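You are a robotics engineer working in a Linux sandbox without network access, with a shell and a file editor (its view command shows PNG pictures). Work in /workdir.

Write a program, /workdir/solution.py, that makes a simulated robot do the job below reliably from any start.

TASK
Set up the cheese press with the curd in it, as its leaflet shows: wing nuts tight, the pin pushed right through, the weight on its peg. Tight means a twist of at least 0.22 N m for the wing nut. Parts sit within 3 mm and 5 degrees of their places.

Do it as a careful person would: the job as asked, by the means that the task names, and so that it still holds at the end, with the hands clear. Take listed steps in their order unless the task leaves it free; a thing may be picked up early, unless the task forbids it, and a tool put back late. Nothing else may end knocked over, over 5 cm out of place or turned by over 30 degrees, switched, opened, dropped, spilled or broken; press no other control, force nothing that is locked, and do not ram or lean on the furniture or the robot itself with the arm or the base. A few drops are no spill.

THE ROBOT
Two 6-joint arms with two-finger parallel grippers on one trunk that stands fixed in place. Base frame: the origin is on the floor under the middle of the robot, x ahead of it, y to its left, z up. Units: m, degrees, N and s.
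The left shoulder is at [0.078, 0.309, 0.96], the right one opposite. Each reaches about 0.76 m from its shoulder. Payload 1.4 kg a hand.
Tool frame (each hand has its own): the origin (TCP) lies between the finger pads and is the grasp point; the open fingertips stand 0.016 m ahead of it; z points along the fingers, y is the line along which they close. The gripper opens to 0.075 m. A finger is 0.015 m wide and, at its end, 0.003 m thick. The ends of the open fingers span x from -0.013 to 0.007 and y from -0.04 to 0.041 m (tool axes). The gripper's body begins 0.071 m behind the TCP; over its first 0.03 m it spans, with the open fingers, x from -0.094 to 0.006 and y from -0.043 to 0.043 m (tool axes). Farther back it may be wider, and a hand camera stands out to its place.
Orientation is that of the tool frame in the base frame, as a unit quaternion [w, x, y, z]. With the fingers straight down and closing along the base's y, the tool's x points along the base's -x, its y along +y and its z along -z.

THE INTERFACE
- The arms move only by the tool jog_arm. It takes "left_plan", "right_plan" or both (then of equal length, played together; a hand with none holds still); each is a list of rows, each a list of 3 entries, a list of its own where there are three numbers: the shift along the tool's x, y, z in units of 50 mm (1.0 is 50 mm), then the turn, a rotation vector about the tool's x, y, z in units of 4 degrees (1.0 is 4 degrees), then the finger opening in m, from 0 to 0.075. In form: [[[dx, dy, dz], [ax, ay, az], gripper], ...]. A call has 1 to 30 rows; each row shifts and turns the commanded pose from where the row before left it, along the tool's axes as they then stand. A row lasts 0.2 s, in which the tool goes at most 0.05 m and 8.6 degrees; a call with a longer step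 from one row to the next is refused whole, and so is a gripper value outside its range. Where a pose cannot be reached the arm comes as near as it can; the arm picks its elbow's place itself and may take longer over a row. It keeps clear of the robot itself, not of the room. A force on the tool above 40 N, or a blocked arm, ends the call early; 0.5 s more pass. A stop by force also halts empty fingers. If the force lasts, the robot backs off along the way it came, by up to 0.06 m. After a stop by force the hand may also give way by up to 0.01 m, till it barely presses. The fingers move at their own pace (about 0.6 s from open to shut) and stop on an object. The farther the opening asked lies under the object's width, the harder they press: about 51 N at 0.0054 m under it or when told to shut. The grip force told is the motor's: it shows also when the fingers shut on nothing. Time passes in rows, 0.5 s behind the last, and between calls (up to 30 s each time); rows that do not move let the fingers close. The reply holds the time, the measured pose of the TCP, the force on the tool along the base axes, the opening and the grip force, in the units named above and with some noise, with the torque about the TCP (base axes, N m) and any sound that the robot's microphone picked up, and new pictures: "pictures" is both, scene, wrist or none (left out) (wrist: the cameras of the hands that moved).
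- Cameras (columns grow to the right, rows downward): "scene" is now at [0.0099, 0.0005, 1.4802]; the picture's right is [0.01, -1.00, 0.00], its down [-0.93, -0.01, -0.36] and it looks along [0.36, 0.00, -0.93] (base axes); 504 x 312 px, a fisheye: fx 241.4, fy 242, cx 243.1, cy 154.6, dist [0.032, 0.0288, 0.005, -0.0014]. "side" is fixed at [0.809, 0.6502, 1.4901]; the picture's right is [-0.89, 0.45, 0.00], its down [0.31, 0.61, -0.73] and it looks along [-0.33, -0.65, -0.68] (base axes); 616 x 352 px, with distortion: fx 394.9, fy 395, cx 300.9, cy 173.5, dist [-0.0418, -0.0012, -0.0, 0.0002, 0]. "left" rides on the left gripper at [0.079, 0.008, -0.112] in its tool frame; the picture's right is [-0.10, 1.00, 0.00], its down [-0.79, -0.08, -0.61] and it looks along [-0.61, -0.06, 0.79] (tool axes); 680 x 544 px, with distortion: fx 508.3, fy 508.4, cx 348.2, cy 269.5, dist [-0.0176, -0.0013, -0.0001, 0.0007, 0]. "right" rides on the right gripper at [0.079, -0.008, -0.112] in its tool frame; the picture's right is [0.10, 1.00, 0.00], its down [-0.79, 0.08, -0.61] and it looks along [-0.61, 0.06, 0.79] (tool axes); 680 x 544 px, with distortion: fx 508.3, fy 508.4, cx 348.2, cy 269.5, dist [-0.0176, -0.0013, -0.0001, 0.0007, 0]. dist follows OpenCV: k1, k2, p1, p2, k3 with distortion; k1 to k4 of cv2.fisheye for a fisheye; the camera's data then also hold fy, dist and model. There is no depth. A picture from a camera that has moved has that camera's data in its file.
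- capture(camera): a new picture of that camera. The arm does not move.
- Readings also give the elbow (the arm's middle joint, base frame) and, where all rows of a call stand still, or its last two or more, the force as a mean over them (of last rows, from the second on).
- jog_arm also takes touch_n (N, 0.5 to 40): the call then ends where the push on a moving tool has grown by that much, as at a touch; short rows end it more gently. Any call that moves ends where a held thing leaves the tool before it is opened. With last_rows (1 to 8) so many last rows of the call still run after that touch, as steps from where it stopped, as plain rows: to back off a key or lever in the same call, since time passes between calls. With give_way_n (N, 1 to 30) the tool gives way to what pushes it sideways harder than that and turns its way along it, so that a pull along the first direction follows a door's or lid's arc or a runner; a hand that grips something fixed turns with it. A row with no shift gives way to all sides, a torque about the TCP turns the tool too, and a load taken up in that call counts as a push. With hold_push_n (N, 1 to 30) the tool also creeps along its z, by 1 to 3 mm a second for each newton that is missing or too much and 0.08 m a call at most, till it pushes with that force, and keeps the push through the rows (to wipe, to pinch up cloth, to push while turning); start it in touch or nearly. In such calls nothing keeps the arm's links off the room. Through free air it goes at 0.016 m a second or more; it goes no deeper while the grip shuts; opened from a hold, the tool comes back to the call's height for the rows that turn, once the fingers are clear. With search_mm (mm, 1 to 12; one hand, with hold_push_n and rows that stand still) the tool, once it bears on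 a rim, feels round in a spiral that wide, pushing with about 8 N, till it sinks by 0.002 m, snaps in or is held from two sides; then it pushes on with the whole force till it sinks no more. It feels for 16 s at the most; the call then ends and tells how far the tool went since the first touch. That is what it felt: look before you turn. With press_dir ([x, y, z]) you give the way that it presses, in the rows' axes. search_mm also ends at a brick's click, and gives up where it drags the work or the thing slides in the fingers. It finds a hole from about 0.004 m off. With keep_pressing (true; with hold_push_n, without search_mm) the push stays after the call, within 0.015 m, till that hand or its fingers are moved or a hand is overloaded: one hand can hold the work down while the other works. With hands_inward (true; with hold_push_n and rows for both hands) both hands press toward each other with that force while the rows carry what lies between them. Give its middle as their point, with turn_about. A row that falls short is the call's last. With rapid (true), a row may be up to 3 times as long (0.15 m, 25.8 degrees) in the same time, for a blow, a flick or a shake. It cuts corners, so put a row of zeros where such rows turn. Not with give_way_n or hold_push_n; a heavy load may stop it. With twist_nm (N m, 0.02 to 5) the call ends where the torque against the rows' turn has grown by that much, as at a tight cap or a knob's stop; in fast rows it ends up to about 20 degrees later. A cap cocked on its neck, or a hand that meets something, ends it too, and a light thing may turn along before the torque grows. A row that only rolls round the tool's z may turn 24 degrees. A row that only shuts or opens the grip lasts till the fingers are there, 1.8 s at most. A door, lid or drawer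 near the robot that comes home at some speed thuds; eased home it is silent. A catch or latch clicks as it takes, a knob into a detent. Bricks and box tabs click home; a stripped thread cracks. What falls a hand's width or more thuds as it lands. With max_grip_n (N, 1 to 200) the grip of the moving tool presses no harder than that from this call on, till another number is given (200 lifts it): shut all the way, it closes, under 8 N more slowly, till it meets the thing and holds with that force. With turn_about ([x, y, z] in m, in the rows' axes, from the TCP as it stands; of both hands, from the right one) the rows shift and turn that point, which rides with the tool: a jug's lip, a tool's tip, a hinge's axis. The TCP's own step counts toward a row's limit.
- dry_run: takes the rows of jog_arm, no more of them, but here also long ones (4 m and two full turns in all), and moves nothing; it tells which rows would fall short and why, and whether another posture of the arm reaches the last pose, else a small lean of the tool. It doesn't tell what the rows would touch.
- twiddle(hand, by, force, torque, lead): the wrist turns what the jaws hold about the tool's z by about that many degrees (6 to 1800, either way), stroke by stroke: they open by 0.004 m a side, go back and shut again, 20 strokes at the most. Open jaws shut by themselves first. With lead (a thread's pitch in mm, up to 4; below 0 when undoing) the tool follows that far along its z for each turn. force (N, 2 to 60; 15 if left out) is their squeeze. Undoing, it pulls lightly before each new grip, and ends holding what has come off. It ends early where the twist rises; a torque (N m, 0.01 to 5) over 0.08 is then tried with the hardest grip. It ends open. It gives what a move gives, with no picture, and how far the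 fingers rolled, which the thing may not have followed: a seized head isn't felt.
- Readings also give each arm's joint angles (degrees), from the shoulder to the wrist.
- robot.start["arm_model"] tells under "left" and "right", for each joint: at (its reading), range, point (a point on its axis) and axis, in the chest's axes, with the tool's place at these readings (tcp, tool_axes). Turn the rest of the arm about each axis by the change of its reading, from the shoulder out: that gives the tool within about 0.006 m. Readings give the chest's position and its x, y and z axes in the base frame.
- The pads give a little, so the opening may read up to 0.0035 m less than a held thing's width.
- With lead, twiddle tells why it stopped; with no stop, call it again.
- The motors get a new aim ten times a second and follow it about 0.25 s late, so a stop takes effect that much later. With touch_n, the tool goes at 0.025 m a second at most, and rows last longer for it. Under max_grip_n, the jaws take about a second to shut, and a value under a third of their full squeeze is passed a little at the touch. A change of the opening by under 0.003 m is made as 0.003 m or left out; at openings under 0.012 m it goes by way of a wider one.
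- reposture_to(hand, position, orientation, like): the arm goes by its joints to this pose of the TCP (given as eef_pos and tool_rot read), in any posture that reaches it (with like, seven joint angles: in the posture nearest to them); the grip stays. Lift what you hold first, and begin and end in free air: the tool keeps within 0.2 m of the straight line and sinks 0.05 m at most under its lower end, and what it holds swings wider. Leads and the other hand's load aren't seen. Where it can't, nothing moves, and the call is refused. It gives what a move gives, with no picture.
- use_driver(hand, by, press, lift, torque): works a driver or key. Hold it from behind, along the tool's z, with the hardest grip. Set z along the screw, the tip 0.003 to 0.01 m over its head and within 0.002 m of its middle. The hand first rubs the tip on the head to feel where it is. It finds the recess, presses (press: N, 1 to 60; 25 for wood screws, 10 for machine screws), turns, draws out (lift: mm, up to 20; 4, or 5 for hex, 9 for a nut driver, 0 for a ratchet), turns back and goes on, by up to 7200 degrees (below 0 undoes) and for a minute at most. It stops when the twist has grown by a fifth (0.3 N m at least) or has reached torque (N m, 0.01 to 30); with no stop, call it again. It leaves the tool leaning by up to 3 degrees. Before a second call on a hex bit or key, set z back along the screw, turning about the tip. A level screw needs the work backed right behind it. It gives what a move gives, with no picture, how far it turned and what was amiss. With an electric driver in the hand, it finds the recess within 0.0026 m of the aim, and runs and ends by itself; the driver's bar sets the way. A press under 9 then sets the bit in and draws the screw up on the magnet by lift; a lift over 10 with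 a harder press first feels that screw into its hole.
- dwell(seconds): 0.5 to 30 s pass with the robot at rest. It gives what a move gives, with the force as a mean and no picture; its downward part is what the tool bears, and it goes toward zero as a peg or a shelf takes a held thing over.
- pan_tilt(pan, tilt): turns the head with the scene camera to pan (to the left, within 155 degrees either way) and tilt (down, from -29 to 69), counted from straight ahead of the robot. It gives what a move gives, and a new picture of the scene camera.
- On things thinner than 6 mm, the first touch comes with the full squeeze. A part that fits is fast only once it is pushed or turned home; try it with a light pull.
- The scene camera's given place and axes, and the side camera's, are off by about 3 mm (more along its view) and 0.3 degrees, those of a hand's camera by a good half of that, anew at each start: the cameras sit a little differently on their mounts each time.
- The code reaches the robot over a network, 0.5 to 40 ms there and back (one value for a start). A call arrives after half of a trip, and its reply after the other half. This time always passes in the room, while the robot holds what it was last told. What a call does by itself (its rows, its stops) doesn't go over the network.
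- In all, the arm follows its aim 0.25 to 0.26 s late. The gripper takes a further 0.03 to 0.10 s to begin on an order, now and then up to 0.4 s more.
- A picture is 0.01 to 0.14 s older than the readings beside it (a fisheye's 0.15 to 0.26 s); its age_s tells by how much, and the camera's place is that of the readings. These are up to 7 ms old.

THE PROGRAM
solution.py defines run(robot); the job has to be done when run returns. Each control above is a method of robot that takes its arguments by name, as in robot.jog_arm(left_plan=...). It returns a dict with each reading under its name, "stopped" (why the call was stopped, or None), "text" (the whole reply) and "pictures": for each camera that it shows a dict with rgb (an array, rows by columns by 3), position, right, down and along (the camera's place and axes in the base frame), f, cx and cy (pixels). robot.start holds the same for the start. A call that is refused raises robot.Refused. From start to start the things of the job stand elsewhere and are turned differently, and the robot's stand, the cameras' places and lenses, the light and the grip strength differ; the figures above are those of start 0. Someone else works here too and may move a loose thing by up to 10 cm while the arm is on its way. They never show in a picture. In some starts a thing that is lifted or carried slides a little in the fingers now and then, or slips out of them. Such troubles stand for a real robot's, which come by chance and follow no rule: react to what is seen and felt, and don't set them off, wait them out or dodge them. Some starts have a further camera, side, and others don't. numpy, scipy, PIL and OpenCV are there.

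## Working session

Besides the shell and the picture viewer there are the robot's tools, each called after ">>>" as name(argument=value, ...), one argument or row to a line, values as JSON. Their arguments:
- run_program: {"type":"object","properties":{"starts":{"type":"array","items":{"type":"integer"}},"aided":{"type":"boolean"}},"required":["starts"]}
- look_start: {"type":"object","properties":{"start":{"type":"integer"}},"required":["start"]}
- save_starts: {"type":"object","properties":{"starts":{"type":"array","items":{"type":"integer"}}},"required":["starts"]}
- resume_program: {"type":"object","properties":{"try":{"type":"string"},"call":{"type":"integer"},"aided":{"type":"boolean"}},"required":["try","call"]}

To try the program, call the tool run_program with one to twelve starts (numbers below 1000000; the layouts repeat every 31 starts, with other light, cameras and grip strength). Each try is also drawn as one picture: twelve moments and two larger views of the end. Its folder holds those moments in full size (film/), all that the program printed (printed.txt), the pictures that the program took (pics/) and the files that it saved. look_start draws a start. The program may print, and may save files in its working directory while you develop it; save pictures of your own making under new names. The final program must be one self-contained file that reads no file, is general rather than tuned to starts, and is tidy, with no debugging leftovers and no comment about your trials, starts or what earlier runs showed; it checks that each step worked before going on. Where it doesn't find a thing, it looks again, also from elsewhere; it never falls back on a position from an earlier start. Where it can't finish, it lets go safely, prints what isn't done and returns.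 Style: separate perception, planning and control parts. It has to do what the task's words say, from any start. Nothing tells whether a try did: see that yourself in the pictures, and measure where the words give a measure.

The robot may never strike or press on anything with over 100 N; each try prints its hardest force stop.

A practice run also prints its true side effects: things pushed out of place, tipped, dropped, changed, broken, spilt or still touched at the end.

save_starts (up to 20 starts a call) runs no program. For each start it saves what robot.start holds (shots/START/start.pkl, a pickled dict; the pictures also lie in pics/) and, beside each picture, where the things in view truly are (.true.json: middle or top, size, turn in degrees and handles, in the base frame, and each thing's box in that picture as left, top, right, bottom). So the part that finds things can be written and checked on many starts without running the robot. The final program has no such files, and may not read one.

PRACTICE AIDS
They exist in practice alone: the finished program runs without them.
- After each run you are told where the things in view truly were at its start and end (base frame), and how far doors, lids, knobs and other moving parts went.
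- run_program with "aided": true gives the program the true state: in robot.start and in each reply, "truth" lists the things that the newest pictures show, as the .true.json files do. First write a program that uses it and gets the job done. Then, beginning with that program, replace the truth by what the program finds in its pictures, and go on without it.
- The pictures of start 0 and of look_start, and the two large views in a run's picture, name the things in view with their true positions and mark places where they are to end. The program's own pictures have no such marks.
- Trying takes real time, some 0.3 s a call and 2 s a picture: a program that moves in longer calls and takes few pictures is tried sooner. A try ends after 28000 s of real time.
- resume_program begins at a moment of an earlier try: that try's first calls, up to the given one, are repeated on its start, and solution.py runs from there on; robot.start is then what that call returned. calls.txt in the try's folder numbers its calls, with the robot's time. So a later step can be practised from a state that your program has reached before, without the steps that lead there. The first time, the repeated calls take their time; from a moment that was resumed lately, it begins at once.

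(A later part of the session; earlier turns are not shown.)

```bash
cd /workdir && cat src/70_rig* src/80_hands* 
```

```text
# ======================================================================================
# Control
# ======================================================================================

class Friction:
    """By how much each joint's command has to pass its aim: a droop, and a lead the way it is heading."""

    def __init__(self):
        self.value = np.array([[0, -0.2, -0.2, 0, 0, 0], [0.42, 1.3, 1.15, 1.0, 0.85, 0.9]]).T * DEG
        self.doubt = np.tile(np.diag([0.3, 0.2]) ** 2, (6, 1, 1))

    def wander(self, share):
        self.doubt += min(share, 1) * np.diag([0.2, 0.07]) ** 2

    def learn(self, heading, lag, noise):
        """Takes in what the joints that moved still lag behind; noise is in degrees."""
        self.wander(0.2)
        rows = np.c_[np.abs(heading), heading]
        spread = (self.doubt @ rows[..., None])[..., 0]
        gain = spread / (np.sum(spread * rows, axis=1) + noise ** 2)[:, None]
        self.value += gain * np.clip(lag, -1.5 * DEG, 1.5 * DEG)[:, None]
        self.doubt -= gain[:, :, None] * spread[:, None]

    def droop(self):
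        return self.value[:, 0]

    def lead(self):
        return self.value[:, 1].clip(0.15 * DEG, 2.2 * DEG)


class Arm:
    """Turns wanted joint angles into rows.

    Friction keeps each joint behind its command, so a glide leads the command by that much. A run-up
    brings every joint in from behind, which ends at the same place each time. A sway rocks the
    joints to and fro, which lets a part find its own way along a fit.
    """

    STIFFNESS = np.array([80, 80, 80, 10, 10, 10.0])
    ROCK = np.array([1, 1, -1, 1, 1, 1])

    def __init__(self, start, hand):
        self.hand, self.limb, self.friction = hand, Limb(start, hand), Friction()
        self.chain, self.reckoned = self.limb.chain, self.limb.reckoned
        self.heading, self.play = np.zeros(6), np.zeros(6)
        self.opening, self.burden, self.posture = WIDE_OPEN, 0, None
        self.note(start)
        self.rest_command()

    def note(self, reading):
        read = self.reckoned.solve(read_tool(reading, self.hand))
        told = np.array(reading[self.hand + "_joint angles"])[Chain.JOINTS] * DEG
        read = read if np.abs(read - told).max() < DEG else told
        last, self.gap = self.posture, reading[self.hand + "_finger_gap"]
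        self.posture = Posture(self.limb, read, self.play, self.gap)
        if last:
            self.posture.error.value = last.error.value * np.exp(-effort(last.read, read) / 1.5)
            self.friction.wander(effort(last.read, read))

    def rest_command(self):
        """After a stop the robot's command is where the arm stands."""
        self.command = self.posture.read.copy()
        self.command_pose = self.reckoned.tool(self.command)

    def joints(self):
        return self.posture.joints()

    def tool(self):
        return self.posture.pose()

    def reaching(self, tools):
        joints = self.chain.solve(tools)
        if np.min(self.chain.spare(joints)) < 0.5 * DEG:
            raise Trouble(f"the {self.hand} arm does not reach")
        return joints

    def line(self, first, last, step):
        """Postures a step apart on the hand's straight way from one pose to another."""
        length = max(norm((last - first)[:3, 3]), 0.1 * norm(rotation_vector(last @ inverse(first))))
        return self.reaching(between(first, last, np.linspace(0, 1, int(length / step) + 2)[1:]))

    def exerting(self, joints, force, at, torque=(0, 0, 0)):
        """The extra lead with which the arm exerts a force at a point, and a torque."""
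        return self.chain.screws(joints).T @ np.r_[force, np.cross(at, force) + torque] / self.STIFFNESS

    def command_for(self, joints, heading):
        """The command that brings the joints to these true angles, each heading this way or standing."""
        self.heading, self.play = heading, np.where(heading, heading, self.play)
        self.aim = joints - self.limb.bend(joints - self.joints() + self.posture.read, self.play) - self.posture.error.value
        return (self.aim + self.friction.droop() + self.friction.lead() * heading
                + self.exerting(joints, Z * self.burden, self.chain.tool(joints)[:3, 3]))

    def rows_to(self, command, least=1):
        """Rows from the present command to a new one."""
        command, count = command.clip(*(self.chain.limits + [0.01, -0.01]).T), least
        while True:
            poses = self.reckoned.tool(np.linspace(self.command, command, count + 1))
            poses[0] = self.command_pose
            steps = inverse(poses[:-1]) @ poses[1:]
            shifts, turns = steps[:, :3, 3], rotation_vector(steps)
            size = max(norm(shifts).max() / 0.048, norm(turns).max() / (8.3 * DEG))
            if size <= 1:
                break
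            count = max(count + 1, int(count * size))
        self.command, self.command_pose = command, poses[-1]
        return [[(s / 0.05).tolist(), (t / (4 * DEG)).tolist(), self.opening] for s, t in zip(shifts, turns)]

    def glide_rows(self, path, extras=None):
        """Rows through true joint angles; extras are added to the lead."""
        rows, reached = [], self.joints()
        for joints, extra in zip(path, np.zeros(len(path)) if extras is None else extras):
            moving = np.abs(joints - reached) > 0.08 * DEG
            rows += self.rows_to(self.command_for(joints, np.sign(joints - reached) * moving) + extra)
            reached = np.where(moving, joints, reached)
        return rows + self.still(1)

    def run_up_rows(self, tool, way):
        """Rows that end on a pose with the joints heading as they will when the hand goes on that way."""
        joints, before = self.reaching(np.array([tool, shift(-0.008 * way) @ tool]))
        stroke, screws = joints - before, self.chain.screws(joints)
        moves = screws[:3].T + np.cross(screws[3:].T, tool[:3, 3])
        heading = np.where(np.abs(stroke) > 0.05 * DEG, np.sign(stroke), self.limb.side)
        if abs(stroke[4]) <= 0.05 * DEG:
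            heading[4] = -heading[0] * np.sign(moves[0] @ moves[4])
        rows = self.rows_to(self.command_for(joints - heading * np.maximum(np.abs(stroke), 0.65 * DEG), -heading))
        return rows + self.still(2) + self.rows_to(self.command_for(joints, heading), 2) + self.still(2)

    def sway_rows(self, path, sizes, extra=0):
        """Rows that rock about each posture of the path in turn, by so many times the lead."""
        rows, self.play = [], np.zeros(6)
        for beat, (joints, size) in enumerate(zip(path, sizes)):
            rock = (-1) ** beat * size * self.ROCK * self.friction.lead()
            rows += self.rows_to(self.command_for(joints, np.zeros(6)) + extra + rock) + self.still(1)
        return rows + self.rows_to(self.command_for(path[-1], np.zeros(6)) + extra)

    def learn(self, noise):
        """To be called after a move through free air."""
        self.friction.learn(self.heading, self.aim - self.posture.read, noise)

    def still(self, count):
        return [[[0, 0, 0], [0, 0, 0], self.opening]] * count


class Rig:
    """The robot's calls, with the latest readings kept in the arms."""

    def __init__(self, robot):
        self.robot, self.reading = robot, robot.start
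        self.arms = {hand: Arm(robot.start, hand) for hand in HANDS}
        self.lenses = {hand: Lens(robot.start["pictures"][hand]) for hand in HANDS}

    def postures(self):
        return {hand: arm.posture for hand, arm in self.arms.items()}

    def note(self, reading):
        self.reading = reading
        for arm in self.arms.values():
            arm.note(reading)

    def send(self, arm, rows, may_stop=False, **options):
        """Plays the rows; False if the robot ended them early."""
        for first in range(0, len(rows), 30):
            self.note(self.robot.jog_arm(**{arm.hand + "_plan": rows[first:first + 30]}, pictures="none", **options))
            if self.reading["stopped"] or "out of reach" in self.reading["text"]:
                arm.rest_command()
                if not may_stop:
                    raise Trouble(f"the {arm.hand} arm stopped: {self.reading['stopped'] or 'out of reach'}")
                return False
        return True

    def travel(self, arm, stops):
        """A long move through free air, which slows down at its end."""
        last = stops[-2] if len(stops) > 1 else arm.joints()
        ease = min(0.5, 0.04 / (effort(last, stops[-1]) + 1e-9))
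        self.send(arm, arm.glide_rows([*stops[:-1], stops[-1] + (last - stops[-1]) * ease, stops[-1]]))
        arm.learn(0.5)

    def glide(self, arm, tool, step=0.008):
        """A straight move of the hand."""
        self.send(arm, arm.glide_rows(arm.line(arm.tool(), tool, step)) + arm.still(1))

    def advance(self, arm, vector, step=0.005):
        self.glide(arm, shift(vector) @ arm.tool(), step)

    def run_up(self, arm, tool, way):
        """Comes to rest on a pose near by, in free air, ready to go on that way."""
        self.send(arm, arm.run_up_rows(tool, way))
        arm.learn(0.1)

    def sway(self, arm, first, last, step=0.003, size=1.2):
        """A straight move that gives way to a light touch."""
        path = arm.line(first, last, step)
        self.send(arm, arm.sway_rows([*path, *path[[-1] * 3]], [size] * len(path) + [1, 0.8, 0.5]))

    def grip(self, arm, opening, force=None):
        arm.opening = opening
        self.send(arm, arm.still(3), **({"max_grip_n": force} if force else {}))

    def relax(self, arm):
        """Stops pressing on what the hand touches."""
        self.send(arm, arm.rows_to(arm.command_for(arm.joints(), np.zeros(6))))

    def look(self, hand):
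        picture = self.robot.capture(camera=hand)["pictures"][hand]
        return View(picture, self.arms[hand].limb.camera, self.postures())

    def look_from_head(self, pan=0, tilt=62):
        self.note(self.robot.pan_tilt(pan=pan, tilt=tilt))
        self.note(self.robot.dwell(seconds=0.5))
        picture = self.robot.capture(camera="scene")["pictures"]["scene"]
        return View(picture, Frame(read_camera(picture), spread_of(4, 0.35)), self.postures())


class Hands:
    """What the two hands can do with the things of a scene."""

    PARK = np.array([-22, 4, 98, 75, 90, 0]) * DEG

    def __init__(self, robot):
        self.rig = Rig(robot)
        self.arms = self.rig.arms
        self.scene = Scene({hand: arm.limb for hand, arm in self.arms.items()})

    def space(self, arm, **options):
        return Space(self.scene, arm.hand, self.rig.postures(), **options)

    def move(self, arm, joints, close=()):
        """Goes round what is in the way."""
        probes = hand_probes(max(arm.gap, arm.opening), self.scene.held(arm.hand))
        stops = self.space(arm, close=[*close, *self.nearby(arm, probes)]).route(arm.joints(), joints, probes)
        if stops is None:
            raise Trouble(f"the {arm.hand} arm finds no free way")
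        self.rig.travel(arm, stops)

    def nearby(self, arm, probes):
        points = carry(arm.tool(), probes)
        return [thing for thing in self.scene.things if thing.parent not in HANDS
                and thing.shape.distance(carry(inverse(thing.pose()), points)).min() < 0.01]

    def park(self, *arms):
        for arm in arms or self.arms.values():
            if effort(arm.joints(), self.PARK) > 0.15:
                self.move(arm, self.PARK)

    # ---- Looking ----

    def look_round(self, count):
        """Pictures of the whole table from both hands, taken from above whatever may stand on it."""
        scene, views = self.scene, []
        cells = np.pad(scene.cells(0.03), ((0, 0), (0, 1)), constant_values=TABLE_TOP + 0.02)
        middle = np.mean([board.middle()[1] for board in scene.all("board")])
        for hand, arm in self.arms.items():
            own = cells[((cells[:, 1] - middle) * arm.limb.side > -0.12) & (cells[:, 0] < 0.77)]
            for joints in survey_postures(self.space(arm), self.rig.lenses[hand], own, arm.joints(), count, scene.rng):
                self.move(arm, joints)
                views.append(self.rig.look(hand))
            self.park(arm)
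        return views

    def watch(self, arm, points, eyes, distances, later=(), screens=()):
        """Takes the hand's camera to where it shows the points, across the way in which the eyes look."""
        postures = self.rig.postures()
        screens = [*screens, *postures[other_than(arm.hand)].bodies()]
        for joints in viewpoints(self.space(arm, later=later), self.rig.lenses[arm.hand], points, screens, eyes,
                                 self.scene.rng, distances)[:10]:
            if self.space(arm).route(arm.joints(), joints, hand_probes(WIDE_OPEN)):
                self.move(arm, joints)
                return True
        return False

    def inspect(self, thing, radius):
        """Looks for a thing from two or three sides, within a radius of where it was."""
        middle, views = thing.middle(), []
        arm = min(self.arms.values(), key=lambda arm: norm(arm.chain.foot - middle))
        self.park(self.arms[other_than(arm.hand)])
        arm.opening = WIDE_OPEN
        points = np.vstack([carry(thing.pose(), at_most(thing.shape.sparse, 24)[0]),
                            middle + grid(*[both(radius / 2)] * 2, [0])])
        screens = [(t.shape, t.pose()) for t in self.scene.things if t is not thing and t.kind != "board"]
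        far = 0.2 + 0.6 * (radius + thing.shape.reach)
        for count in range(3):
            if self.watch(arm, points, [view.pose()[:3, 3] for view in views], (far, far + 0.1), screens=screens):
                views.append(self.rig.look(arm.hand))
            if count and views and self.scene.locate(thing, views, radius):
                return True
        return False

    # ---- Taking and letting go ----

    def reach_for(self, arm, thing, take):
        """Brings the open fingers round a thing; False if it is no longer where it was."""
        def tool(back):
            return thing.pose() @ take.take @ shift(-Z * back)

        def seen(reaches):
            view = self.rig.look(arm.hand)
            self.scene.follow([view], [thing], reaches=reaches)
            return self.scene.fit(thing, [view]) > 0.3

        self.park(self.arms[other_than(arm.hand)])
        arm.opening = take.pinch.opening
        self.move(arm, arm.reaching(tool(BACK)), [thing])
        if not seen((12, 6, 3)):
            return False
        thing.recentre()
        for allowed in 0.0015, 0.002, 0.0025, 0.003:
            self.rig.run_up(arm, tool(0.028), tool(0)[:3, 2])
            if not seen((8, 4, 3)):
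                return False
            miss = carry(inverse(tool(0)), arm.tool()[:3, 3])
            if norm(miss[:2]) < allowed:
                self.rig.advance(arm, -miss[2] * tool(0)[:3, 2], 0.007)
                arm.learn(0.3)
                if not seen((6, 3)) or norm(carry(inverse(tool(0)), arm.tool()[:3, 3])) < allowed + MM:
                    return True
                self.rig.glide(arm, tool(0.035))
        raise Trouble(f"the fingers do not get round the {thing.kind}")

    def pick(self, thing, take):
        """Takes a thing and lifts it; False if it is no longer where it was."""
        arm = self.arms[take.hand]
        if not self.reach_for(arm, thing, take):
            return False
        tool = arm.tool()
        self.rig.grip(arm, 0, SQUEEZE.get(thing.kind, 25))
        take.attach(thing, tool, arm.gap)
        arm.burden = BURDEN.get(thing.kind, 0)
        self.rig.advance(arm, Z * BACK, 0.008)
        view = self.rig.look(arm.hand)
        self.scene.follow([view], [thing], [thing], (12, 6, 3))
        if self.scene.fit(thing, [view]) < 0.3:
            raise Trouble(f"the {thing.kind} is not in the hand as it should be")
        return True

    def let_go(self, arm):
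        """Opens the fingers a little and draws them back."""
        arm.burden = 0
        self.rig.relax(arm)
        self.rig.grip(arm, min(WIDE_OPEN, arm.gap + 0.016))
        self.rig.advance(arm, -0.035 * arm.tool()[:3, 2], 0.007)

    def put_down(self, arm, stage):
        thing = self.scene.held(arm.hand)
        costs = stage.table(self.space(arm), inverse(thing.local())[None], arm.gap)[0]
        pose = stage.poses[np.argmin(costs)]
        self.move(arm, arm.reaching(shift(Z * 0.035) @ pose @ inverse(thing.local())), [thing])
        self.rig.run_up(arm, shift(Z * 0.02) @ pose @ inverse(thing.local()), -Z)
        self.scene.follow([self.rig.look(arm.hand)], [thing])
        self.rig.advance(arm, Z * ((pose - thing.pose(self.rig.postures()))[2, 3] - 0.004))
        thing.assume(pose, FREE)
        self.let_go(arm)

    # ---- Fitting parts ----

    def present(self, arm, seat):
        """Brings the held part in front of its seat, and the other hand's camera to see it there."""
        scene, thing, watcher = self.scene, self.scene.held(arm.hand), self.arms[other_than(arm.hand)]
        docking = Docking(self.space(arm, close=scene.press()), thing, scene.all(seat.host)[0], seat, arm.gap)
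        self.move(arm, arm.reaching(docking.tool(seat.depth + 0.025)), scene.press())
        self.measure(docking, [arm.hand], 14)
        self.rig.run_up(arm, docking.tool(seat.depth + 0.01), -docking.way())
        later = arm.chain.solve(np.array([docking.tool(docking.drop), docking.tool(docking.drop) @ shift(-Z * 0.035)]))
        screens = [(t.shape, t.pose(self.rig.postures())) for t in scene.press() + [thing]]
        eye = arm.limb.camera.pose(self.rig.postures())[:3, 3]
        watcher.opening = WIDE_OPEN
        if self.watch(watcher, docking.sights(scene.press()), [eye], (0.2, 0.4), np.nan_to_num(later), screens):
            docking.eyes = HANDS
        self.measure(docking, docking.eyes, 14)
        return docking

    def measure(self, docking, hands=None, reach=8):
        """Looks how the held part stands to its seat."""
        scene, thing = self.scene, docking.thing
        views, things = [self.rig.look(hand) for hand in hands or docking.eyes], scene.press() + [thing]
        scene.follow(views, [*scene.all("base"), thing], things, (reach, reach // 2))
        scene.follow(views, things, things, (3, 3))
        return docking.errors(self.rig.postures())

    def line_up(self, arm, docking):
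        """Brings the part to rest just in front of its fit; tells its lift."""
        for allowed in np.linspace(0.5, 1.2, 7) * MM:
            self.rig.run_up(arm, docking.tool(docking.seat.depth + 0.005), -docking.way())
            lift, aside, _ = self.measure(docking)
            if aside < allowed:
                break
        return lift

    def insert(self, arm, docking):
        """Lines the part up and brings it in, as far as it is to go before it is let go."""
        depth, end = docking.seat.depth, docking.drop
        for allowed in np.linspace(1.2, 2.6, 8) * MM:
            lift = self.line_up(arm, docking)
            self.rig.advance(arm, docking.way() * (max(end - 0.002, depth - 0.009) - lift), 0.004)
            last, (lift, aside, _) = depth - MM, self.measure(docking)
            while end + MM < lift < last - MM:
                last, goal = lift, docking.tool(max(end - 0.003, lift - 0.06))
                if lift - end > 0.04:
                    self.rig.sway(arm, docking.tool(lift), goal, 0.005)
                else:
                    self.rig.advance(arm, docking.way() * (end - 0.003 - lift))
                lift, aside, _ = self.measure(docking)
            if lift < end + 0.0015 and aside < allowed:
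                return
            self.rig.advance(arm, docking.way() * (depth + 0.008 - lift))
        raise Trouble(f"the {docking.thing.kind} does not go into its place")

    def leave(self, arm, docking):
        """Lets go of a part in its seat."""
        docking.settle(self.rig.postures())
        self.let_go(arm)

    def drag(self, base, take, way):
        arm = self.arms[take.hand]
        if not self.reach_for(arm, base, take):
            return
        self.rig.grip(arm, 0, SQUEEZE["base"])
        path = arm.line(arm.tool(), shift(way) @ arm.tool(), 0.008)
        extras = [arm.exerting(joints, 5 * unit(way), arm.chain.tool(joints)[:3, 3]) for joints in path]
        self.rig.send(arm, arm.glide_rows(path, extras) + arm.still(1))
        self.let_go(arm)
```

```bash
cd /workdir && cat src/90_job* dev/harness.py dev/x_run.py dev/x_ctl3.py dev/dry.py dev/ed.py dev/hv.py dev/fake.py ck
```

```text
# ======================================================================================
# The job
# ======================================================================================

class Job:
    """The leaflet's steps, each checked and tried again if it goes wrong."""

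    def __init__(self, robot):
        self.hands, self.seats = Hands(robot), seats()
        self.rig, self.scene = self.hands.rig, self.hands.scene

    def survey(self):
        hands, scene = self.hands, self.scene
        scene.unseen_height = 0.16
        hands.park()
        head_view = self.rig.look_from_head()
        scene.learn_table(head_view)
        scene.learn_things(head_view, hands.look_round(8))
        scene.unseen_height = 0
        for thing in scene.things:
            thing.recentre()

    def bring_base(self):
        base, = self.scene.all("base")
        drag = Drag(self.scene, base)
        for _ in range(5):
            self.hands.park()
            for rod, way, after in drag.plan(self.scene.loose()):
                take = drag.grasp(self.rig.postures(), rod, way, after)
                if take.hand:
                    break
            else:
                return
            self.hands.drag(base, take, way)
            base.assume(after, LEVEL)
            self.hands.inspect(base, 0.06)

    def fetch(self, seat):
        """Takes a part in a way in which it reaches its seat; tells the arm that holds it."""
        hands, scene = self.hands, self.scene
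        host = scene.all(seat.host)[0]
        place = carry(host.pose(), seat.pose[:3, 3])
        thing = min((t for t in scene.loose() if t.kind == seat.kind), key=lambda t: norm(t.middle() - place))
        for _ in range(6):
            if not hands.inspect(thing, 0.04) and not hands.inspect(thing, 0.13):
                raise Trouble(f"the {thing.kind} is not to be seen")
            parked = {hand: Posture(arm.limb, hands.PARK, 0, WIDE_OPEN) for hand, arm in hands.arms.items()}
            take, stage = Mover(scene, parked, thing).plan(goal_of(seat, host.pose()))
            if hands.pick(thing, take):
                if not stage:
                    return hands.arms[take.hand]
                hands.put_down(hands.arms[take.hand], stage)
        raise Trouble(f"the {thing.kind} cannot be brought to its place")

    def install(self, seat):
        arm = self.fetch(seat)
        docking = self.hands.present(arm, seat)
        self.hands.insert(arm, docking)
        self.hands.leave(arm, docking)
        seat.thing = docking.thing
        self.hands.park(self.hands.arms[other_than(arm.hand)])


# ---------------- dev harness ----------------
import pickle, sys, types, os, time, glob, io
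np.set_printoptions(suppress=True, precision=1, linewidth=200)
_G = globals()
class _P(pickle.Pickler):
    def persistent_id(self, o):
        if isinstance(o, type) and _G.get(o.__name__) is o and o.__module__ == __name__: return ('g', o.__name__)
        if o is pose_of: return ('g', 'pose_of')
        if isinstance(o, Shape) and o in SHAPES.values(): return ('s', next(k for k, v in SHAPES.items() if v is o))
        if isinstance(o, Pinch): return ('p', *next((k, v.index(o)) for k, v in PINCHES.items() if o in v))
        if o is _S.get('robot'): return ('r',)
        if isinstance(o, Sheet): return ('n',)
class _U(pickle.Unpickler):
    def persistent_load(self, p):
        return _G[p[1]] if p[0] == 'g' else SHAPES[p[1]] if p[0] == 's' else PINCHES[p[1]][p[2]] if p[0] == 'p' else _S.get('robot') if p[0] == 'r' else None
_S = {'n': 0, 'robot': object()}
def _vget(v):
    return dict(lens=v.lens, camera=v.camera, postures=v.postures, png=cv2.imencode('.png', v.rgb, [cv2.IMWRITE_PNG_COMPRESSION, 1])[1])
def _vset(v, d):
    l = d['lens']; rgb = cv2.imdecode(d['png'], 1)
    View.__init__(v, dict(rgb=rgb, f=1, cx=0, cy=0), d['camera'], {}); v.lens, v.postures = l, d['postures']
View.__getstate__, View.__setstate__ = _vget, _vset
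Table.__getstate__ = lambda t: {k: v for k, v in t.__dict__.items() if k not in ('sheet', 'blue')}
def dump(o, path):
    with open(path, 'wb') as f: _P(f).dump(o)
def undump(path):
    with open(path, 'rb') as f: return _U(f).load()
def now(): return _S['job'].rig.reading['t']
def say(*a): print(f'{now():.0f}', *a, flush=True)
def checkpoint(label, **extra):
    job = _S['job']; job.rig.note(job.rig.robot.dwell(seconds=0.5)); job.rig.reading = {k: v for k, v in job.rig.reading.items() if k != 'pictures'}
    dump((job, label, extra), f'ck_{now():.1f}_{label}.pkl'); say('== CK', label, 'call', job.rig.calls, 'cpu %.0f' % time.process_time())
class Tap:
    def __init__(s, robot): s._r = robot; s.start = robot.start; s.Refused = robot.Refused
    def __getattr__(s, name):
        def call(**k):
            r = getattr(s._r, name)(**k); rig = _S['job'].rig; rig.calls = getattr(rig, 'calls', 0) + 1
            notes = [l for l in r.get('text', '').split('\n') if l.split(':')[0] not in r and l.strip()]
            if notes and name != 'capture': say('  NOTE', name, ' | '.join(notes)[:400])
            return r
        return call
def begin(robot):
    robot = _S['robot'] = Tap(robot); t = robot.start['t']
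    if t < 0.01:
        _S['job'] = Job(robot); return _S['job'], None, {}
    start = os.getcwd().split('_start')[-1].split('_')[0]
    found = sorted((abs(float(os.path.basename(p).split('_')[1]) - t) > 0.2, -os.path.getmtime(p), p) for p in glob.glob(f'/workdir/runs/*_start{start}*/ck_*.pkl'))
    for bad, _, path in found:
        job, label, extra = undump(path)
        off = max(norm(np.array(job.rig.reading[h + '_eef_pos']) - robot.start[h + '_eef_pos']) for h in HANDS)
        if off < 0.002 or bad: break
    print('resume', path, t, 'off %.1f mm' % (off / MM)); assert not bad
    fresh = seats()
    for a, b in zip(fresh, job.seats): a.thing = b.thing
    for a in job.rig.arms.values():
        if not hasattr(a, 'friction'): a.friction, a.play = Friction(), np.zeros(6)
    for x in job.scene.things: x.shape = x.shape if x.parent in HANDS else SHAPES[x.kind]
    job.seats = fresh; _S['job'] = job
    job.rig.calls = min((abs(float(c[1]) - t), int(c[0])) for c in map(str.split, open(os.path.dirname(path) + '/calls.txt')) if c[3] == 'dwell')[1]
    return job, label, extra
_follow = Scene.follow
def _logged(self, views, free, seen=None, reaches=(8, 4, 3)):
    if 'job' not in _S: return _follow(self, views, free, seen, reaches)
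    before = [t.middle(views[-1].postures) for t in free]
    _follow(self, views, free, seen, reaches)
    if free and _S.get('log', True) and not (seen and len(free) > 1 and reaches != (3, 3)):
        _S['n'] += 1; t = free[-1]; dump((self, views, free, seen, reaches), f'v{_S["n"]:03d}.pkl')
        _S['last'] = f'v{_S["n"]} {t.kind} fit ' + '/'.join('%.2f' % self.fit(t, [v]) for v in views)
        if not seen or len(free) == 1: say(' ', _S['last'], 'moved', (t.middle(views[-1].postures) - before[-1]) / MM)
Scene.follow = _logged
def trace(cls, name, show):
    f = getattr(cls, name)
    def g(self, *a, **k):
        r = f(self, *a, **k); s = show(self, r, *a, **k)
        if s: say(s)
        return r
    setattr(cls, name, g)
def _tools(h): return ' '.join(f'{k[0]}{(a.joints() / DEG).round().astype(int)}' for k, a in h.arms.items())
trace(Hands, 'measure', lambda s, r, d, *a, **k: f'  {_S["last"]} host {s.scene.fit(d.host, [])*0:.0f} lift {r[0]/MM:.1f}/{d.seat.depth/MM:.0f} aside {r[1]/MM:.1f} tilt {r[2]/DEG:.1f} inhand {d.thing.error.value[:3]/MM}{d.thing.error.value[3:]/DEG}'.replace(' host 0', ''))
trace(Rig, 'grip', lambda s, r, a, o, f=None: f'  grip {a.hand} gap {a.gap/MM:.1f} force {s.reading[a.hand + "_gripper_force"]}' if o == 0 else '')
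trace(Mover, 'plan', lambda s, r, g: f'plan {s.kind} {r[0].hand} pinch {PINCHES[s.kind].index(r[0].pinch)} cost {r[0].cost:.1f} tilt {angle_between((s.thing.pose() @ r[0].take)[:3, 2], -Z)/DEG:.0f}' + (' -> stage' if r[1] else ''))
trace(Hands, 'inspect', lambda s, r, t, rad: f'inspect {t.kind} {r} at {t.middle()/MM} yaw {np.arctan2(t.pose()[1,0], t.pose()[0,0])/DEG:.1f} tilt {angle_between(t.pose()[:3,2], Z)/DEG:.1f}')
trace(Drag, 'grasp', lambda s, r, p, rod, way, after: r.hand and f'drag {r.hand} rod {rod/MM:.0f} way {way/MM} cost {r.cost:.1f} z {r.pinch.point[2]/MM:.0f} from {s.base.pose()[:2,3]/MM} {np.arctan2(s.base.pose()[1,0], s.base.pose()[0,0])/DEG:.1f} to {after[:2,3]/MM} {np.arctan2(after[1,0], after[0,0])/DEG:.1f}')
trace(Hands, 'reach_for', lambda s, r, arm, t, take: f'  reach {r} miss {(inverse(t.pose() @ take.take) @ arm.tool())[:3, 3] / MM}')
trace(Hands, 'watch', lambda s, r, *a, **k: '' if r else '  NO VIEWPOINT')
UNTIL = 7
def run(robot):
    job, label, extra = begin(robot)
    try:
        if label is None:
            job.survey(); checkpoint('survey')
            say([k for k in COUNTS if len(job.scene.all(k)) < COUNTS[k]], 'missing')
        if label in (None, 'survey'):
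            job.bring_base(); checkpoint('base')
        for i, seat in enumerate(job.seats[:UNTIL]):
            if not seat.thing:
                job.install(seat); checkpoint(f'{i}{seat.kind}')
    except Trouble as e:
        say('TROUBLE', e, job.rig.reading.get('text', '')[:150])
def backoff(arm, tool, way, h, least, rng):
    q = arm.reaching(tool); S = arm.chain.screws(q); J = np.vstack([S[:3] + np.cross(S[3:].T, tool[:3, 3]).T, S[3:]])
    r = rng.uniform(-1, 1, (3000, 3)) * 4 * DEG
    d = np.linalg.solve(J, np.c_[np.tile(way * h, (len(r), 1)), r].T).T
    cost = np.sum(np.maximum(1 - np.abs(d) / least, 0) ** 2, 1) + 0.02 * np.sum((d / least) ** 2, 1) / 6
    return d[np.argmin(cost)]
def run(robot):
    job, label, extra = begin(robot); H = job.hands; rig = job.rig; robot = rig.robot; sc = job.scene
    rng = np.random.default_rng(1); log = []
    spots = [('left', (0.47, 0.46, 0.90), 60, 10), ('left', (0.33, 0.15, 0.93), -20, 0), ('left', (0.58, 0.25, 0.92), 0, 35), ('left', (0.30, 0.35, 0.90), -60, 10),
             ('right', (0.40, -0.12, 0.93), 80, 5), ('right', (0.55, -0.35, 0.90), -30, 25), ('right', (0.33, -0.40, 0.88), 20, 0), ('right', (0.32, 0.02, 0.97), 0, 15)]
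    H.park()
    for n, (hand, spot, yaw, pitch) in enumerate(spots):
        arm = H.arms[hand]; H.park(H.arms[other_than(hand)]); arm.opening = WIDE_OPEN
        T0 = pose_of(tool_axes(yaw * DEG, pitch * DEG), spot)
        try: q0 = arm.reaching(T0); H.move(arm, q0)
        except Trouble as e: print(n, e); continue
        r0 = q0 - arm.limb.offsets.value; L = np.array([0.42, 1.35, 1.15, 1.0, 0.85, 0.9]) * DEG
        for name, m1, m2, m4, h, rows in (('a', .45, .8, .8, .008, 2), ('b', .55, 1.2, 1, .012, 2), ('c', .55, 1.2, 1, .012, 1), ('d', .55, 1.2, 1, .012, 4), ('e', .7, 1.8, 1.4, .02, 3), ('f', .7, 1.8, 1.4, .02, 1)):
            d = backoff(arm, T0, -Z, h, np.array([m1, m2, m2, m4, m4, m4]) * DEG, np.random.default_rng(0)); W = np.sign(d)
            for i in range(6):
                c = r0 + rng.uniform(-0.3, 0.3, 6) * DEG
                rig.send(arm, arm.rows_to(c - d - W * L) + arm.still(1) + arm.rows_to(c - d + W * L) + arm.rows_to(c + W * L, rows) + arm.still(1))
                log.append((n, name, d, arm.posture.read - c, (arm.reckoned.tool(arm.posture.read) - arm.reckoned.tool(c))[:3, 3], rig.reading['t']))
        pickle.dump(log, open('ctl.pkl', 'wb'))
"""dry run without perception: dry.py [-v] START|ckpath ...  (runs /workdir/solution.py's run on the kinematic fake)"""
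import sys, os, runpy, pickle, traceback; sys.path[:0] = ['/workdir/dev', '/workdir/tmp']
import numpy as np, fake
def dry(arg, verbose):
    G = {'__name__': 'sol'}; exec(compile(open('/workdir/solution.py').read(), 'solution.py', 'exec'), G); S = G['_S']
    s = int(arg.split('_start')[1].split('/')[0]) if '/' in arg else int(arg)
    robot = fake.Fake(s % 31); DEG = G['DEG']
    class V:
        def __init__(v, cam, post): v.camera, v.postures = cam, post
        def pose(v): return v.camera.pose(v.postures)
    G['Rig'].look = lambda r, h: V(r.arms[h].limb.camera, r.postures())
    G['Scene'].follow = lambda *a, **k: None; G['Scene'].fit = lambda *a: 1; G['Scene'].locate = lambda *a: True; S['last'] = ''
    G['checkpoint'] = lambda label, **k: G['say']('== CK', label) if verbose else None
    if not verbose:
        G['say'] = lambda *a: print(*[str(x)[:110] for x in a]) if any(w in str(a) for w in ('TROUBLE', 'NO VIEW', 'stage', 'not done', 'again')) else None
    reach = G['Hands'].reach_for
    def reach_for(h, arm, t, take): robot.width = take.pinch.width - 0.001; return reach(h, arm, t, take)
    G['Hands'].reach_for = reach_for
    def begin(_):
        S['robot'] = robot
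        if '/' in arg:
            job, label, extra = G['undump'](arg); fresh = G['seats']()
            for a, b in zip(fresh, job.seats): a.thing = b.thing
            job.seats = fresh
            for h, a in job.rig.arms.items():
                if not hasattr(a, 'friction'): a.friction, a.play = G['Friction'](), np.zeros(6)
                robot.T[h], robot.q[h] = a.command_pose.copy(), a.posture.read.copy()
            robot.r.update(job.rig.reading)
        else:
            import sv
            _, sc, _ = sv.found(s); job, label, extra = G['Job'](robot), 'survey', {}
            job.scene.table.__dict__.update(near=sc.table.near, left=sc.table.left, right=sc.table.right, leaflets=sc.table.leaflets)
            S['job'] = job; job.scene.unseen_height = 0.16; job.hands.park(); job.scene.unseen_height = 0
            job.scene.things = [G['Thing'](t.kind, t.pose(), G['FREE']) for t in sc.things]
        S['job'] = job
        return job, label, extra
    G['begin'] = begin; t0 = os.times()[0]
    try: G['run'](robot)
    except Exception: print(traceback.format_exc()[-900:])
    print(f'--- {s}: t {robot.r["t"]:.0f} cpu {os.times()[0]-t0:.0f} done {sum(bool(x.thing) for x in S["job"].seats)}', flush=True)
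if __name__ == '__main__':
    os.chdir('/workdir/tmp')
    for a in sys.argv[1:]:
        if a != '-v': dry(a, '-v' in sys.argv)
def sub(path, old, new, count=1):
    path = '/workdir/' + (path if '/' in path else 'src/' + path)
    import glob
    path, = glob.glob(path + '*') if not path.endswith('.py') else [path]
    s = open(path).read()
    assert old in s, (path, old)
    open(path, 'w').write(s.replace(old, new, count))
def cut(path, first, last, new):
    """replace from the start of `first` up to (not including) `last`"""
    import glob
    path = '/workdir/' + (path if '/' in path else 'src/' + path)
    path, = glob.glob(path + '*') if not path.endswith('.py') else [path]
    s = open(path).read(); i = s.index(first); j = s.index(last, i) if last else len(s)
    open(path, 'w').write(s[:i] + new + s[j:])
"""viewer of logged fits:  hv.py RUN n[:half_mm] ...   (n = v-number; 'w' for half -> whole picture)"""
import sys; sys.path.insert(0,'/workdir/dev')
from hlib import *
import hlib, viz
def rundir(r): return sorted(glob.glob(f'/workdir/runs/{r}*'))[-1]
def get(r,n): return undump(f'{rundir(r)}/v{int(n):03d}.pkl')
if __name__=='__main__':
    ims=[]; size=int(os.environ.get('S',400))
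    for a in sys.argv[2:]:
        n,_,half=a.partition(':'); sc,views,free,seen,_r=get(sys.argv[1],n); t=free[-1]
        for v in views:
            c=t.middle(v.postures)
            if os.environ.get('AT'): c=carry(t.pose(v.postures),np.array(eval(os.environ['AT']))*MM)
            ims.append(viz.overlay(v,seen or sc.things,sc.things,None if half=='w' else c,float(half)*MM if half not in('','w') else t.shape.reach*1.4+0.01,size,label=f'{n} {v.camera.parent}',dots=not os.environ.get('RAW'),hand=bool(os.environ.get('HAND'))))
    viz.sheet(ims,min(len(ims),int(os.environ.get('N',4))))
"""kinematic stand-in for the robot: catches bugs before a real run"""
import pickle,sys,numpy as np
sys.path.insert(0,'/workdir/dev'); import lib as L
from scipy.spatial.transform import Rotation
class Fake:
    class Refused(Exception): pass
    width=0.01
    def __init__(s,n):
        s.start=pickle.load(open(f'/workdir/shots/{n}/start.pkl','rb')); s.r={k:v for k,v in s.start.items() if k!='pictures'}; s.r['text']=''; s.r['stopped']=None
        s.c={h:L.Chain(s.start,h) for h in L.HANDS}; s.T={h:L.read_tool(s.start,h) for h in L.HANDS}; s.q={h:s.c[h].solve(s.T[h]) for h in L.HANDS}
    def jog_arm(s,left_plan=None,right_plan=None,**k):
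        for h,rows in(('left',left_plan),('right',right_plan)):
            if not rows: continue
            assert len(rows)<=30
            for d,w,g in rows:
                assert np.linalg.norm(d)<=1.0 and np.linalg.norm(w)*4<=(8.6 if np.hypot(w[0],w[1])>1e-9 else 24) and 0<=g<=0.075
                s.T[h]=s.T[h]@L.pose_of(L.rotation(np.array(w)*4*L.DEG),np.array(d)*0.05); c=s.c[h].solve(s.T[h]); assert np.isfinite(c).all()
                p=np.array([0.45,1.4,1.2,1.1,0.8,0.95])*L.DEG; s.q[h]=np.clip(s.q[h],c-p,c+p); s.r['t']+=0.2
            T=s.c[h].tool(s.q[h]); x,y,z,w=Rotation.from_matrix(T[:3,:3]).as_quat()
            s.r.update({h+'_eef_pos':T[:3,3],h+'_tool_rot':[w,x,y,z],h+'_joint angles':np.insert(s.q[h]/L.DEG,2,0),h+'_finger_gap':max(g,s.width if g==0 else 0),h+'_mean force':[0,0,0]})
        s.r['t']+=0.5
        return dict(s.r)
    def capture(s,camera): return dict(pictures=s.start['pictures'])
    def pan_tilt(s,**k): return dict(s.r)
    dwell=twiddle=pan_tilt
#!/usr/bin/env python3
import sys, glob, os
for d in sorted(glob.glob(f'/workdir/runs/{sys.argv[1]}*')):
    calls = [l.split() for l in open(d + '/calls.txt')]
    out = []
    for p in sorted(glob.glob(d + '/ck_*.pkl'), key=lambda p: float(os.path.basename(p).split('_')[1])):
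        _, t, label = os.path.basename(p)[:-4].split('_')
        out.append(f"{label}:{min((abs(float(c[1]) - float(t)), int(c[0])) for c in calls if c[3] == 'dwell')[1]}")
    print(os.path.basename(d), *out)
```

```bash
cd /workdir && cat > tmp/e1.py <<'EOF'
import sys; sys.path.insert(0,'/workdir/dev')
from ed import *
sub('70', '[0.42, 1.3, 1.15, 1.0, 0.85, 0.9]]', '[0.43, 1.1, 1.05, 0.8, 0.82, 0.88]]')
sub('70', 'self.wander(0.2)\n', 'self.wander(0.08)\n')
sub('70', '''class Arm:
    """Turns wanted joint angles into rows.

    Friction keeps each joint behind its command, so a glide leads the command by that much. A run-up
    brings every joint in from behind, which ends at the same place each time. A sway rocks the
    joints to and fro, which lets a part find its own way along a fit.
    """
''', '''class Stroke:
    """The last stretch to a pose of the tool.

    Friction lets a joint that hardly moves stop anywhere. So the hand turns a little while its foci
    go straight along the way: then every joint keeps moving, and the stroke ends alike each time.
    """

    LEAST = np.array([0.6, 1.4, 1.4, 1.1, 1.1, 1.1]) * DEG
    TURNS = grid(*[np.linspace(-4, 4, 13) * DEG] * 3)

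    def __init__(self, chain, tool, way, foci, length):
        self.way, self.focus, self.length, self.turn = way, foci.mean(axis=0), length, self.TURNS
        last, first, farthest = (chain.solve(self.before(tool, length * count)) for count in range(3))
        aside = norm(np.cross(np.cross(self.TURNS[:, None], spin(tool, foci - self.focus)), way)).max(axis=1)
        costs = (np.sum(np.maximum(1 - np.abs(last - first) / self.LEAST, 0) ** 2, axis=1) + (aside / 0.003) ** 2
                 + (norm(self.TURNS) / (14 * DEG)) ** 2 + 9 * (chain.spare(farthest) < 2 * DEG))
        self.turn = self.TURNS[np.argmin(np.nan_to_num(costs, nan=np.inf))]

    def before(self, tool, distance):
        """The tool's pose that far before the end."""
        return shift(-self.way * distance) @ turn(-self.turn * distance / self.length, carry(tool, self.focus)) @ tool


class Arm:
    """Turns wanted joint angles into rows.

    Friction keeps each joint behind its command, so the command leads by that much. A sway rocks the
    joints to and fro, which lets a part find its own way along a fit.
    """
''')
cut('70', '    def run_up_rows', '    def sway_rows', '''    def stroke_rows(self, first, last):
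        """Rows that bring the joints to rest at one posture and then, all together, to another."""
        heading = np.sign(last - first)
        rows = self.glide_rows([first]) + self.rows_to(self.command_for(first, heading))
        return rows + self.rows_to(self.command_for(last, heading), 3) + self.still(2)

''')
cut('70', '    def run_up(', '    def sway(', '''    def stroke(self, arm, stroke, tool, short=0):
        """Makes the stroke to a pose, or rehearses it in free air, ending this far short of the pose."""
        ends = arm.reaching(np.array([stroke.before(tool, short + stroke.length), stroke.before(tool, short)]))
        self.send(arm, arm.stroke_rows(*ends))
        if short:
            arm.learn(0.1)

''')
cut('80', '    def reach_for', '    def pick', '''    def reach_for(self, arm, thing, take):
        """Brings the open fingers round a thing; False if it is no longer where it was."""
        def tool():
            return thing.pose() @ take.take

        def seen(reaches):
            view = self.rig.look(arm.hand)
            self.scene.follow([view], [thing], reaches=reaches)
            return self.scene.fit(thing, [view]) > 0.3

        def miss(short):
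            return norm(carry(arm.tool(), stroke.focus) - carry(stroke.before(tool(), short), stroke.focus))

        self.park(self.arms[other_than(arm.hand)])
        arm.opening = take.pinch.opening
        self.move(arm, arm.reaching(tool() @ shift(-Z * BACK)), [thing])
        if not seen((12, 6, 3)):
            return False
        thing.recentre()
        stroke = Stroke(arm.chain, tool(), tool()[:3, 2], grid([0], both(arm.opening / 2), [FINGERTIP]), 0.028)
        for allowed in np.linspace(2, 3.5, 6) * MM:
            self.rig.stroke(arm, stroke, tool(), stroke.length)
            if not seen((8, 4, 3)):
                return False
            if miss(stroke.length) < allowed + MM:
                self.rig.stroke(arm, stroke, tool())
                if not seen((6, 3)) or miss(0) < allowed:
                    return True
                self.rig.glide(arm, stroke.before(tool(), BACK))
        raise Trouble(f"the fingers do not get round the {thing.kind}")

''')
cut('80', '    def put_down', '    # ---- Fitting', '''    def put_down(self, arm, stage):
        thing = self.scene.held(arm.hand)
        costs = stage.table(self.space(arm), inverse(thing.local())[None], arm.gap)[0]
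        pose = stage.poses[np.argmin(costs)]
        tool = shift(-Z * 0.002) @ pose @ inverse(thing.local())
        self.move(arm, arm.reaching(shift(Z * 0.035) @ tool), [thing])
        stroke = Stroke(arm.chain, tool, -Z, carry(thing.local(), thing.shape.middle)[None], 0.016)
        self.rig.stroke(arm, stroke, tool, stroke.length)
        self.scene.follow([self.rig.look(arm.hand)], [thing])
        self.rig.stroke(arm, stroke, shift(-Z * 0.002) @ pose @ inverse(thing.local()))
        thing.assume(pose, FREE)
        self.let_go(arm)

''')
sub('80', '''        self.rig.run_up(arm, docking.tool(seat.depth + 0.01), -docking.way())
''', '''        self.rig.glide(arm, docking.tool(seat.depth + 0.015))
''')
cut('80', '    def line_up', '    def leave', '''    def enter(self, arm, docking):
        """Lines the part up in front of its fit and makes the stroke that brings it in."""
        seat = docking.seat
        inside = seat.depth - seat.entry
        stroke = Stroke(arm.chain, docking.tool(inside), -docking.way(), carry(docking.thing.local(), seat.foci),
                        seat.entry + 0.011)
        for allowed in np.linspace(0.8, 1.6, 5) * MM:
            self.rig.stroke(arm, stroke, docking.tool(inside), seat.entry + 0.006)
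            if self.measure(docking)[1] < allowed:
                break
        self.rig.stroke(arm, stroke, docking.tool(inside))

    def insert(self, arm, docking):
        """Brings the part in, as far as it is to go before it is let go."""
        depth, end = docking.seat.depth, docking.drop
        for allowed in np.linspace(1.2, 2.6, 8) * MM:
            self.enter(arm, docking)
            last, (lift, aside, _) = depth - MM, self.measure(docking)
            while end + 0.0015 < lift < last - MM:
                last = lift
                self.rig.sway(arm, docking.tool(lift), docking.tool(max(end - 0.003, lift - 0.06)), 0.004)
                lift, aside, _ = self.measure(docking)
            if lift < end + 0.002 and aside < allowed:
                return
            self.rig.advance(arm, docking.way() * (depth + 0.01 - lift))
        raise Trouble(f"the {docking.thing.kind} does not go into its place")

''')
cut('52', 'class Seat:', 'def tool_costs', '''class Seat:
    """Where a part belongs on another, in millimetres.

    The part comes from the way and is this deep in its fit when it sits; one stroke takes it in by its
    entry. Its foci are what has to meet the fit. A drop is a height from which it may be let go.
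    """

    def __init__(self, kind, host, place, depth, entry=4.5, foci=((0, 0, 0),), way=Z, drops=(0,)):
        self.kind, self.host, self.way, self.depth, self.entry = kind, host, way, depth * MM, entry * MM
        self.pose = pose_of(rotation(align(Z, way)), np.array(place) * MM)
        self.foci, self.drops = np.array(foci) * MM, np.array(drops) * MM
        self.turns = symmetries("dish" if kind in ROUND + ("nut", "pin") else kind)
        self.thing = None


def seats():
    """The leaflet's steps in their order."""
    bridge, lever = DECK + 92, np.subtract(PIVOT, LEVER_HOLE)
    return [Seat("dish", "base", (PRESS_AXIS, 0, DECK), 7, 7.5),
            Seat("mould", "dish", (0, 0, 4), 4),
            Seat("curd", "mould", (0, 0, 3), 49, 27, drops=(22, 26, 30)),
            Seat("follower", "mould", (0, 0, 43), 9, 9.5),
            *[Seat("pillar", "base", (x, 0, DECK), ROD_TOP - DECK) for x in RODS],
            Seat("bridge", "base", (PRESS_AXIS, 0, bridge), ROD_TOP - bridge, foci=grid(both(ROD_SPAN), [0], [0])),
            *[Seat("nut", "base", (x, 0, bridge + 16), ROD_TOP - bridge - 16) for x in RODS],
            Seat("plunger", "bridge", (0, 0, -19), 35),
            Seat("lever", "bridge", (lever[0], 0, lever[1]), 22, foci=[(LEVER_HOLE[0], 0, 0)]),
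            Seat("pin", "bridge", (PIVOT[0], -15.5, PIVOT[1]), 37, foci=[(0, 0, -37)], way=-Y),
            Seat("weight", "lever", (LEVER_PEG, 0, 22), 16)]


''')
sub('80', 'inside = seat.depth - seat.entry\n', 'inside = max(seat.depth - seat.entry, docking.drop - 0.5 * MM)\n')
sub('dev/harness.py', "trace(Hands, 'watch'", """trace(Rig, 'stroke', lambda s, r, arm, st, tool, short=0: f'    stroke {short/MM:.0f} miss {(carry(arm.tool(), st.focus) - carry(st.before(tool, short), st.focus))/MM} turn {st.turn/DEG} lag {(arm.aim - arm.posture.read)/DEG}')
trace(Hands, 'watch'""")
EOF
python tmp/e1.py && ./build.sh dev/harness.py dev/x_run.py && export OMP_NUM_THREADS=1 OPENBLAS_NUM_THREADS=1 && python dev/dry.py -v runs/015_start2/ck_*_base.pkl 2>&1 | head -40; ./ck 015
```

```text
Traceback (most recent call last):
  File "/workdir/dev/dry.py", line 38, in dry
    try: G['run'](robot)
         ~~~~~~~~^^^^^^^
  File "solution.py", line 2373, in run
    job, label, extra = begin(robot)
                        ~~~~~^^^^^^^
  File "/workdir/dev/dry.py", line 22, in begin
    job, label, extra = G['undump'](arg); fresh = G['seats']()
                        ~~~~~~~~~~~^^^^^
  File "solution.py", line 2311, in undump
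    with open(path, 'rb') as f: return _U(f).load()
         ~~~~^^^^^^^^^^^^
FileNotFoundError: [Errno 2] No such file or directory: 'runs/015_start2/ck_151.3_base.pkl'

Traceback (most recent call last):
  File "/workdir/dev/dry.py", line 44, in <module>
    if a != '-v': dry(a, '-v' in sys.argv)
                  ~~~^^^^^^^^^^^^^^^^^^^^^
  File "/workdir/dev/dry.py", line 40, in dry
    print(f'--- {s}: t {robot.r["t"]:.0f} cpu {os.times()[0]-t0:.0f} done {sum(bool(x.thing) for x in S["job"].seats)}', flush=True)
                                                                                                      ~^^^^^^^
KeyError: 'job'
015_start2 base:63 0dish:101 1mould:164 2curd:206 3follower:242 4pillar:275 5pillar:318 6bridge:360
```

View /workdir/start0/pics/000_side.png

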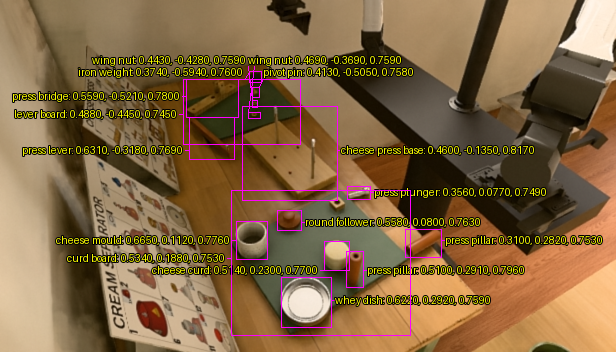

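```bash
cd /workdir && export OMP_NUM_THREADS=1 OPENBLAS_NUM_THREADS=1 && python dev/dry.py -v /workdir/runs/015_start2/ck_*_base.pkl 2>&1 | cut -c1-170 | head -24; python dev/dry.py /workdir/runs/015_start2/ck_*_base.pkl 2>&1 | tail
```

```text
156 inspect dish True at [524.5 468.1 757.4] yaw 0.6 tilt 10.3
156 plan dish left pinch 0 cost 2.7 tilt 10
163     stroke 28 miss [0.1 0.2 1.7] turn [1.3 0.  0. ] lag [ 0.   0.1  0.2 -0.3 -0.   0. ]
166     stroke 0 miss [-0.  -0.   0.1] turn [1.3 0.  0. ] lag [ 0.  0.  0. -0. -0.  0.]
166   reach True miss [ 0.   0.  -0.1]
167   grip left gap 2.0 force 0.1
175    lift 34.3/7 aside 1.3 tilt 0.3 inhand [0. 0. 0.][0. 0. 0.]
180    lift 23.7/7 aside 1.1 tilt 0.3 inhand [0. 0. 0.][0. 0. 0.]
182     stroke 14 miss [ 1.2 -0.3  1.7] turn [ 1.3 -1.3  0.7] lag [-0.   0.2  0.2 -0.1 -0.2 -0. ]
182    lift 14.7/7 aside 1.2 tilt 1.2 inhand [0. 0. 0.][0. 0. 0.]
184     stroke 14 miss [ 0.2 -0.1  0.2] turn [ 1.3 -1.3  0.7] lag [-0.  0.  0. -0. -0. -0.]
184    lift 13.2/7 aside 0.2 tilt 1.4 inhand [0. 0. 0.][0. 0. 0.]
186     stroke 0 miss [0.1 0.  0.1] turn [ 1.3 -1.3  0.7] lag [ 0.  0.  0. -0. -0.  0.]
186    lift -0.4/7 aside 0.1 tilt 0.0 inhand [0. 0. 0.][0. 0. 0.]
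193 == CK 0dish
202 inspect mould True at [443.9 227.6 776. ] yaw -0.0 tilt 0.0
202 plan mould left pinch 0 cost 0.8 tilt 0
208     stroke 28 miss [-0.6 -0.1 -1.3] turn [2.7 0.  0. ] lag [ 0.  -0.2 -0.1  0.   0.1  0. ]
210     stroke 0 miss [-0.   0.  -0.1] turn [2.7 0.  0. ] lag [ 0. -0. -0.  0.  0.  0.]
210   reach True miss [0.  0.  0.1]
211   grip left gap 66.0 force 0.1
216    lift 30.1/4 aside 0.5 tilt 0.1 inhand [0. 0. 0.][0. 0. 0.]
221    lift 19.9/4 aside 0.6 tilt 0.1 inhand [0. 0. 0.][0. 0. 0.]
223     stroke 10 miss [ 0.2 -0.1  0.9] turn [ 1.3 -1.3  0.7] lag [ 0.   0.1  0.1 -0.1 -0.  -0. ]
--- 2: t 460 cpu 9 done 7
```

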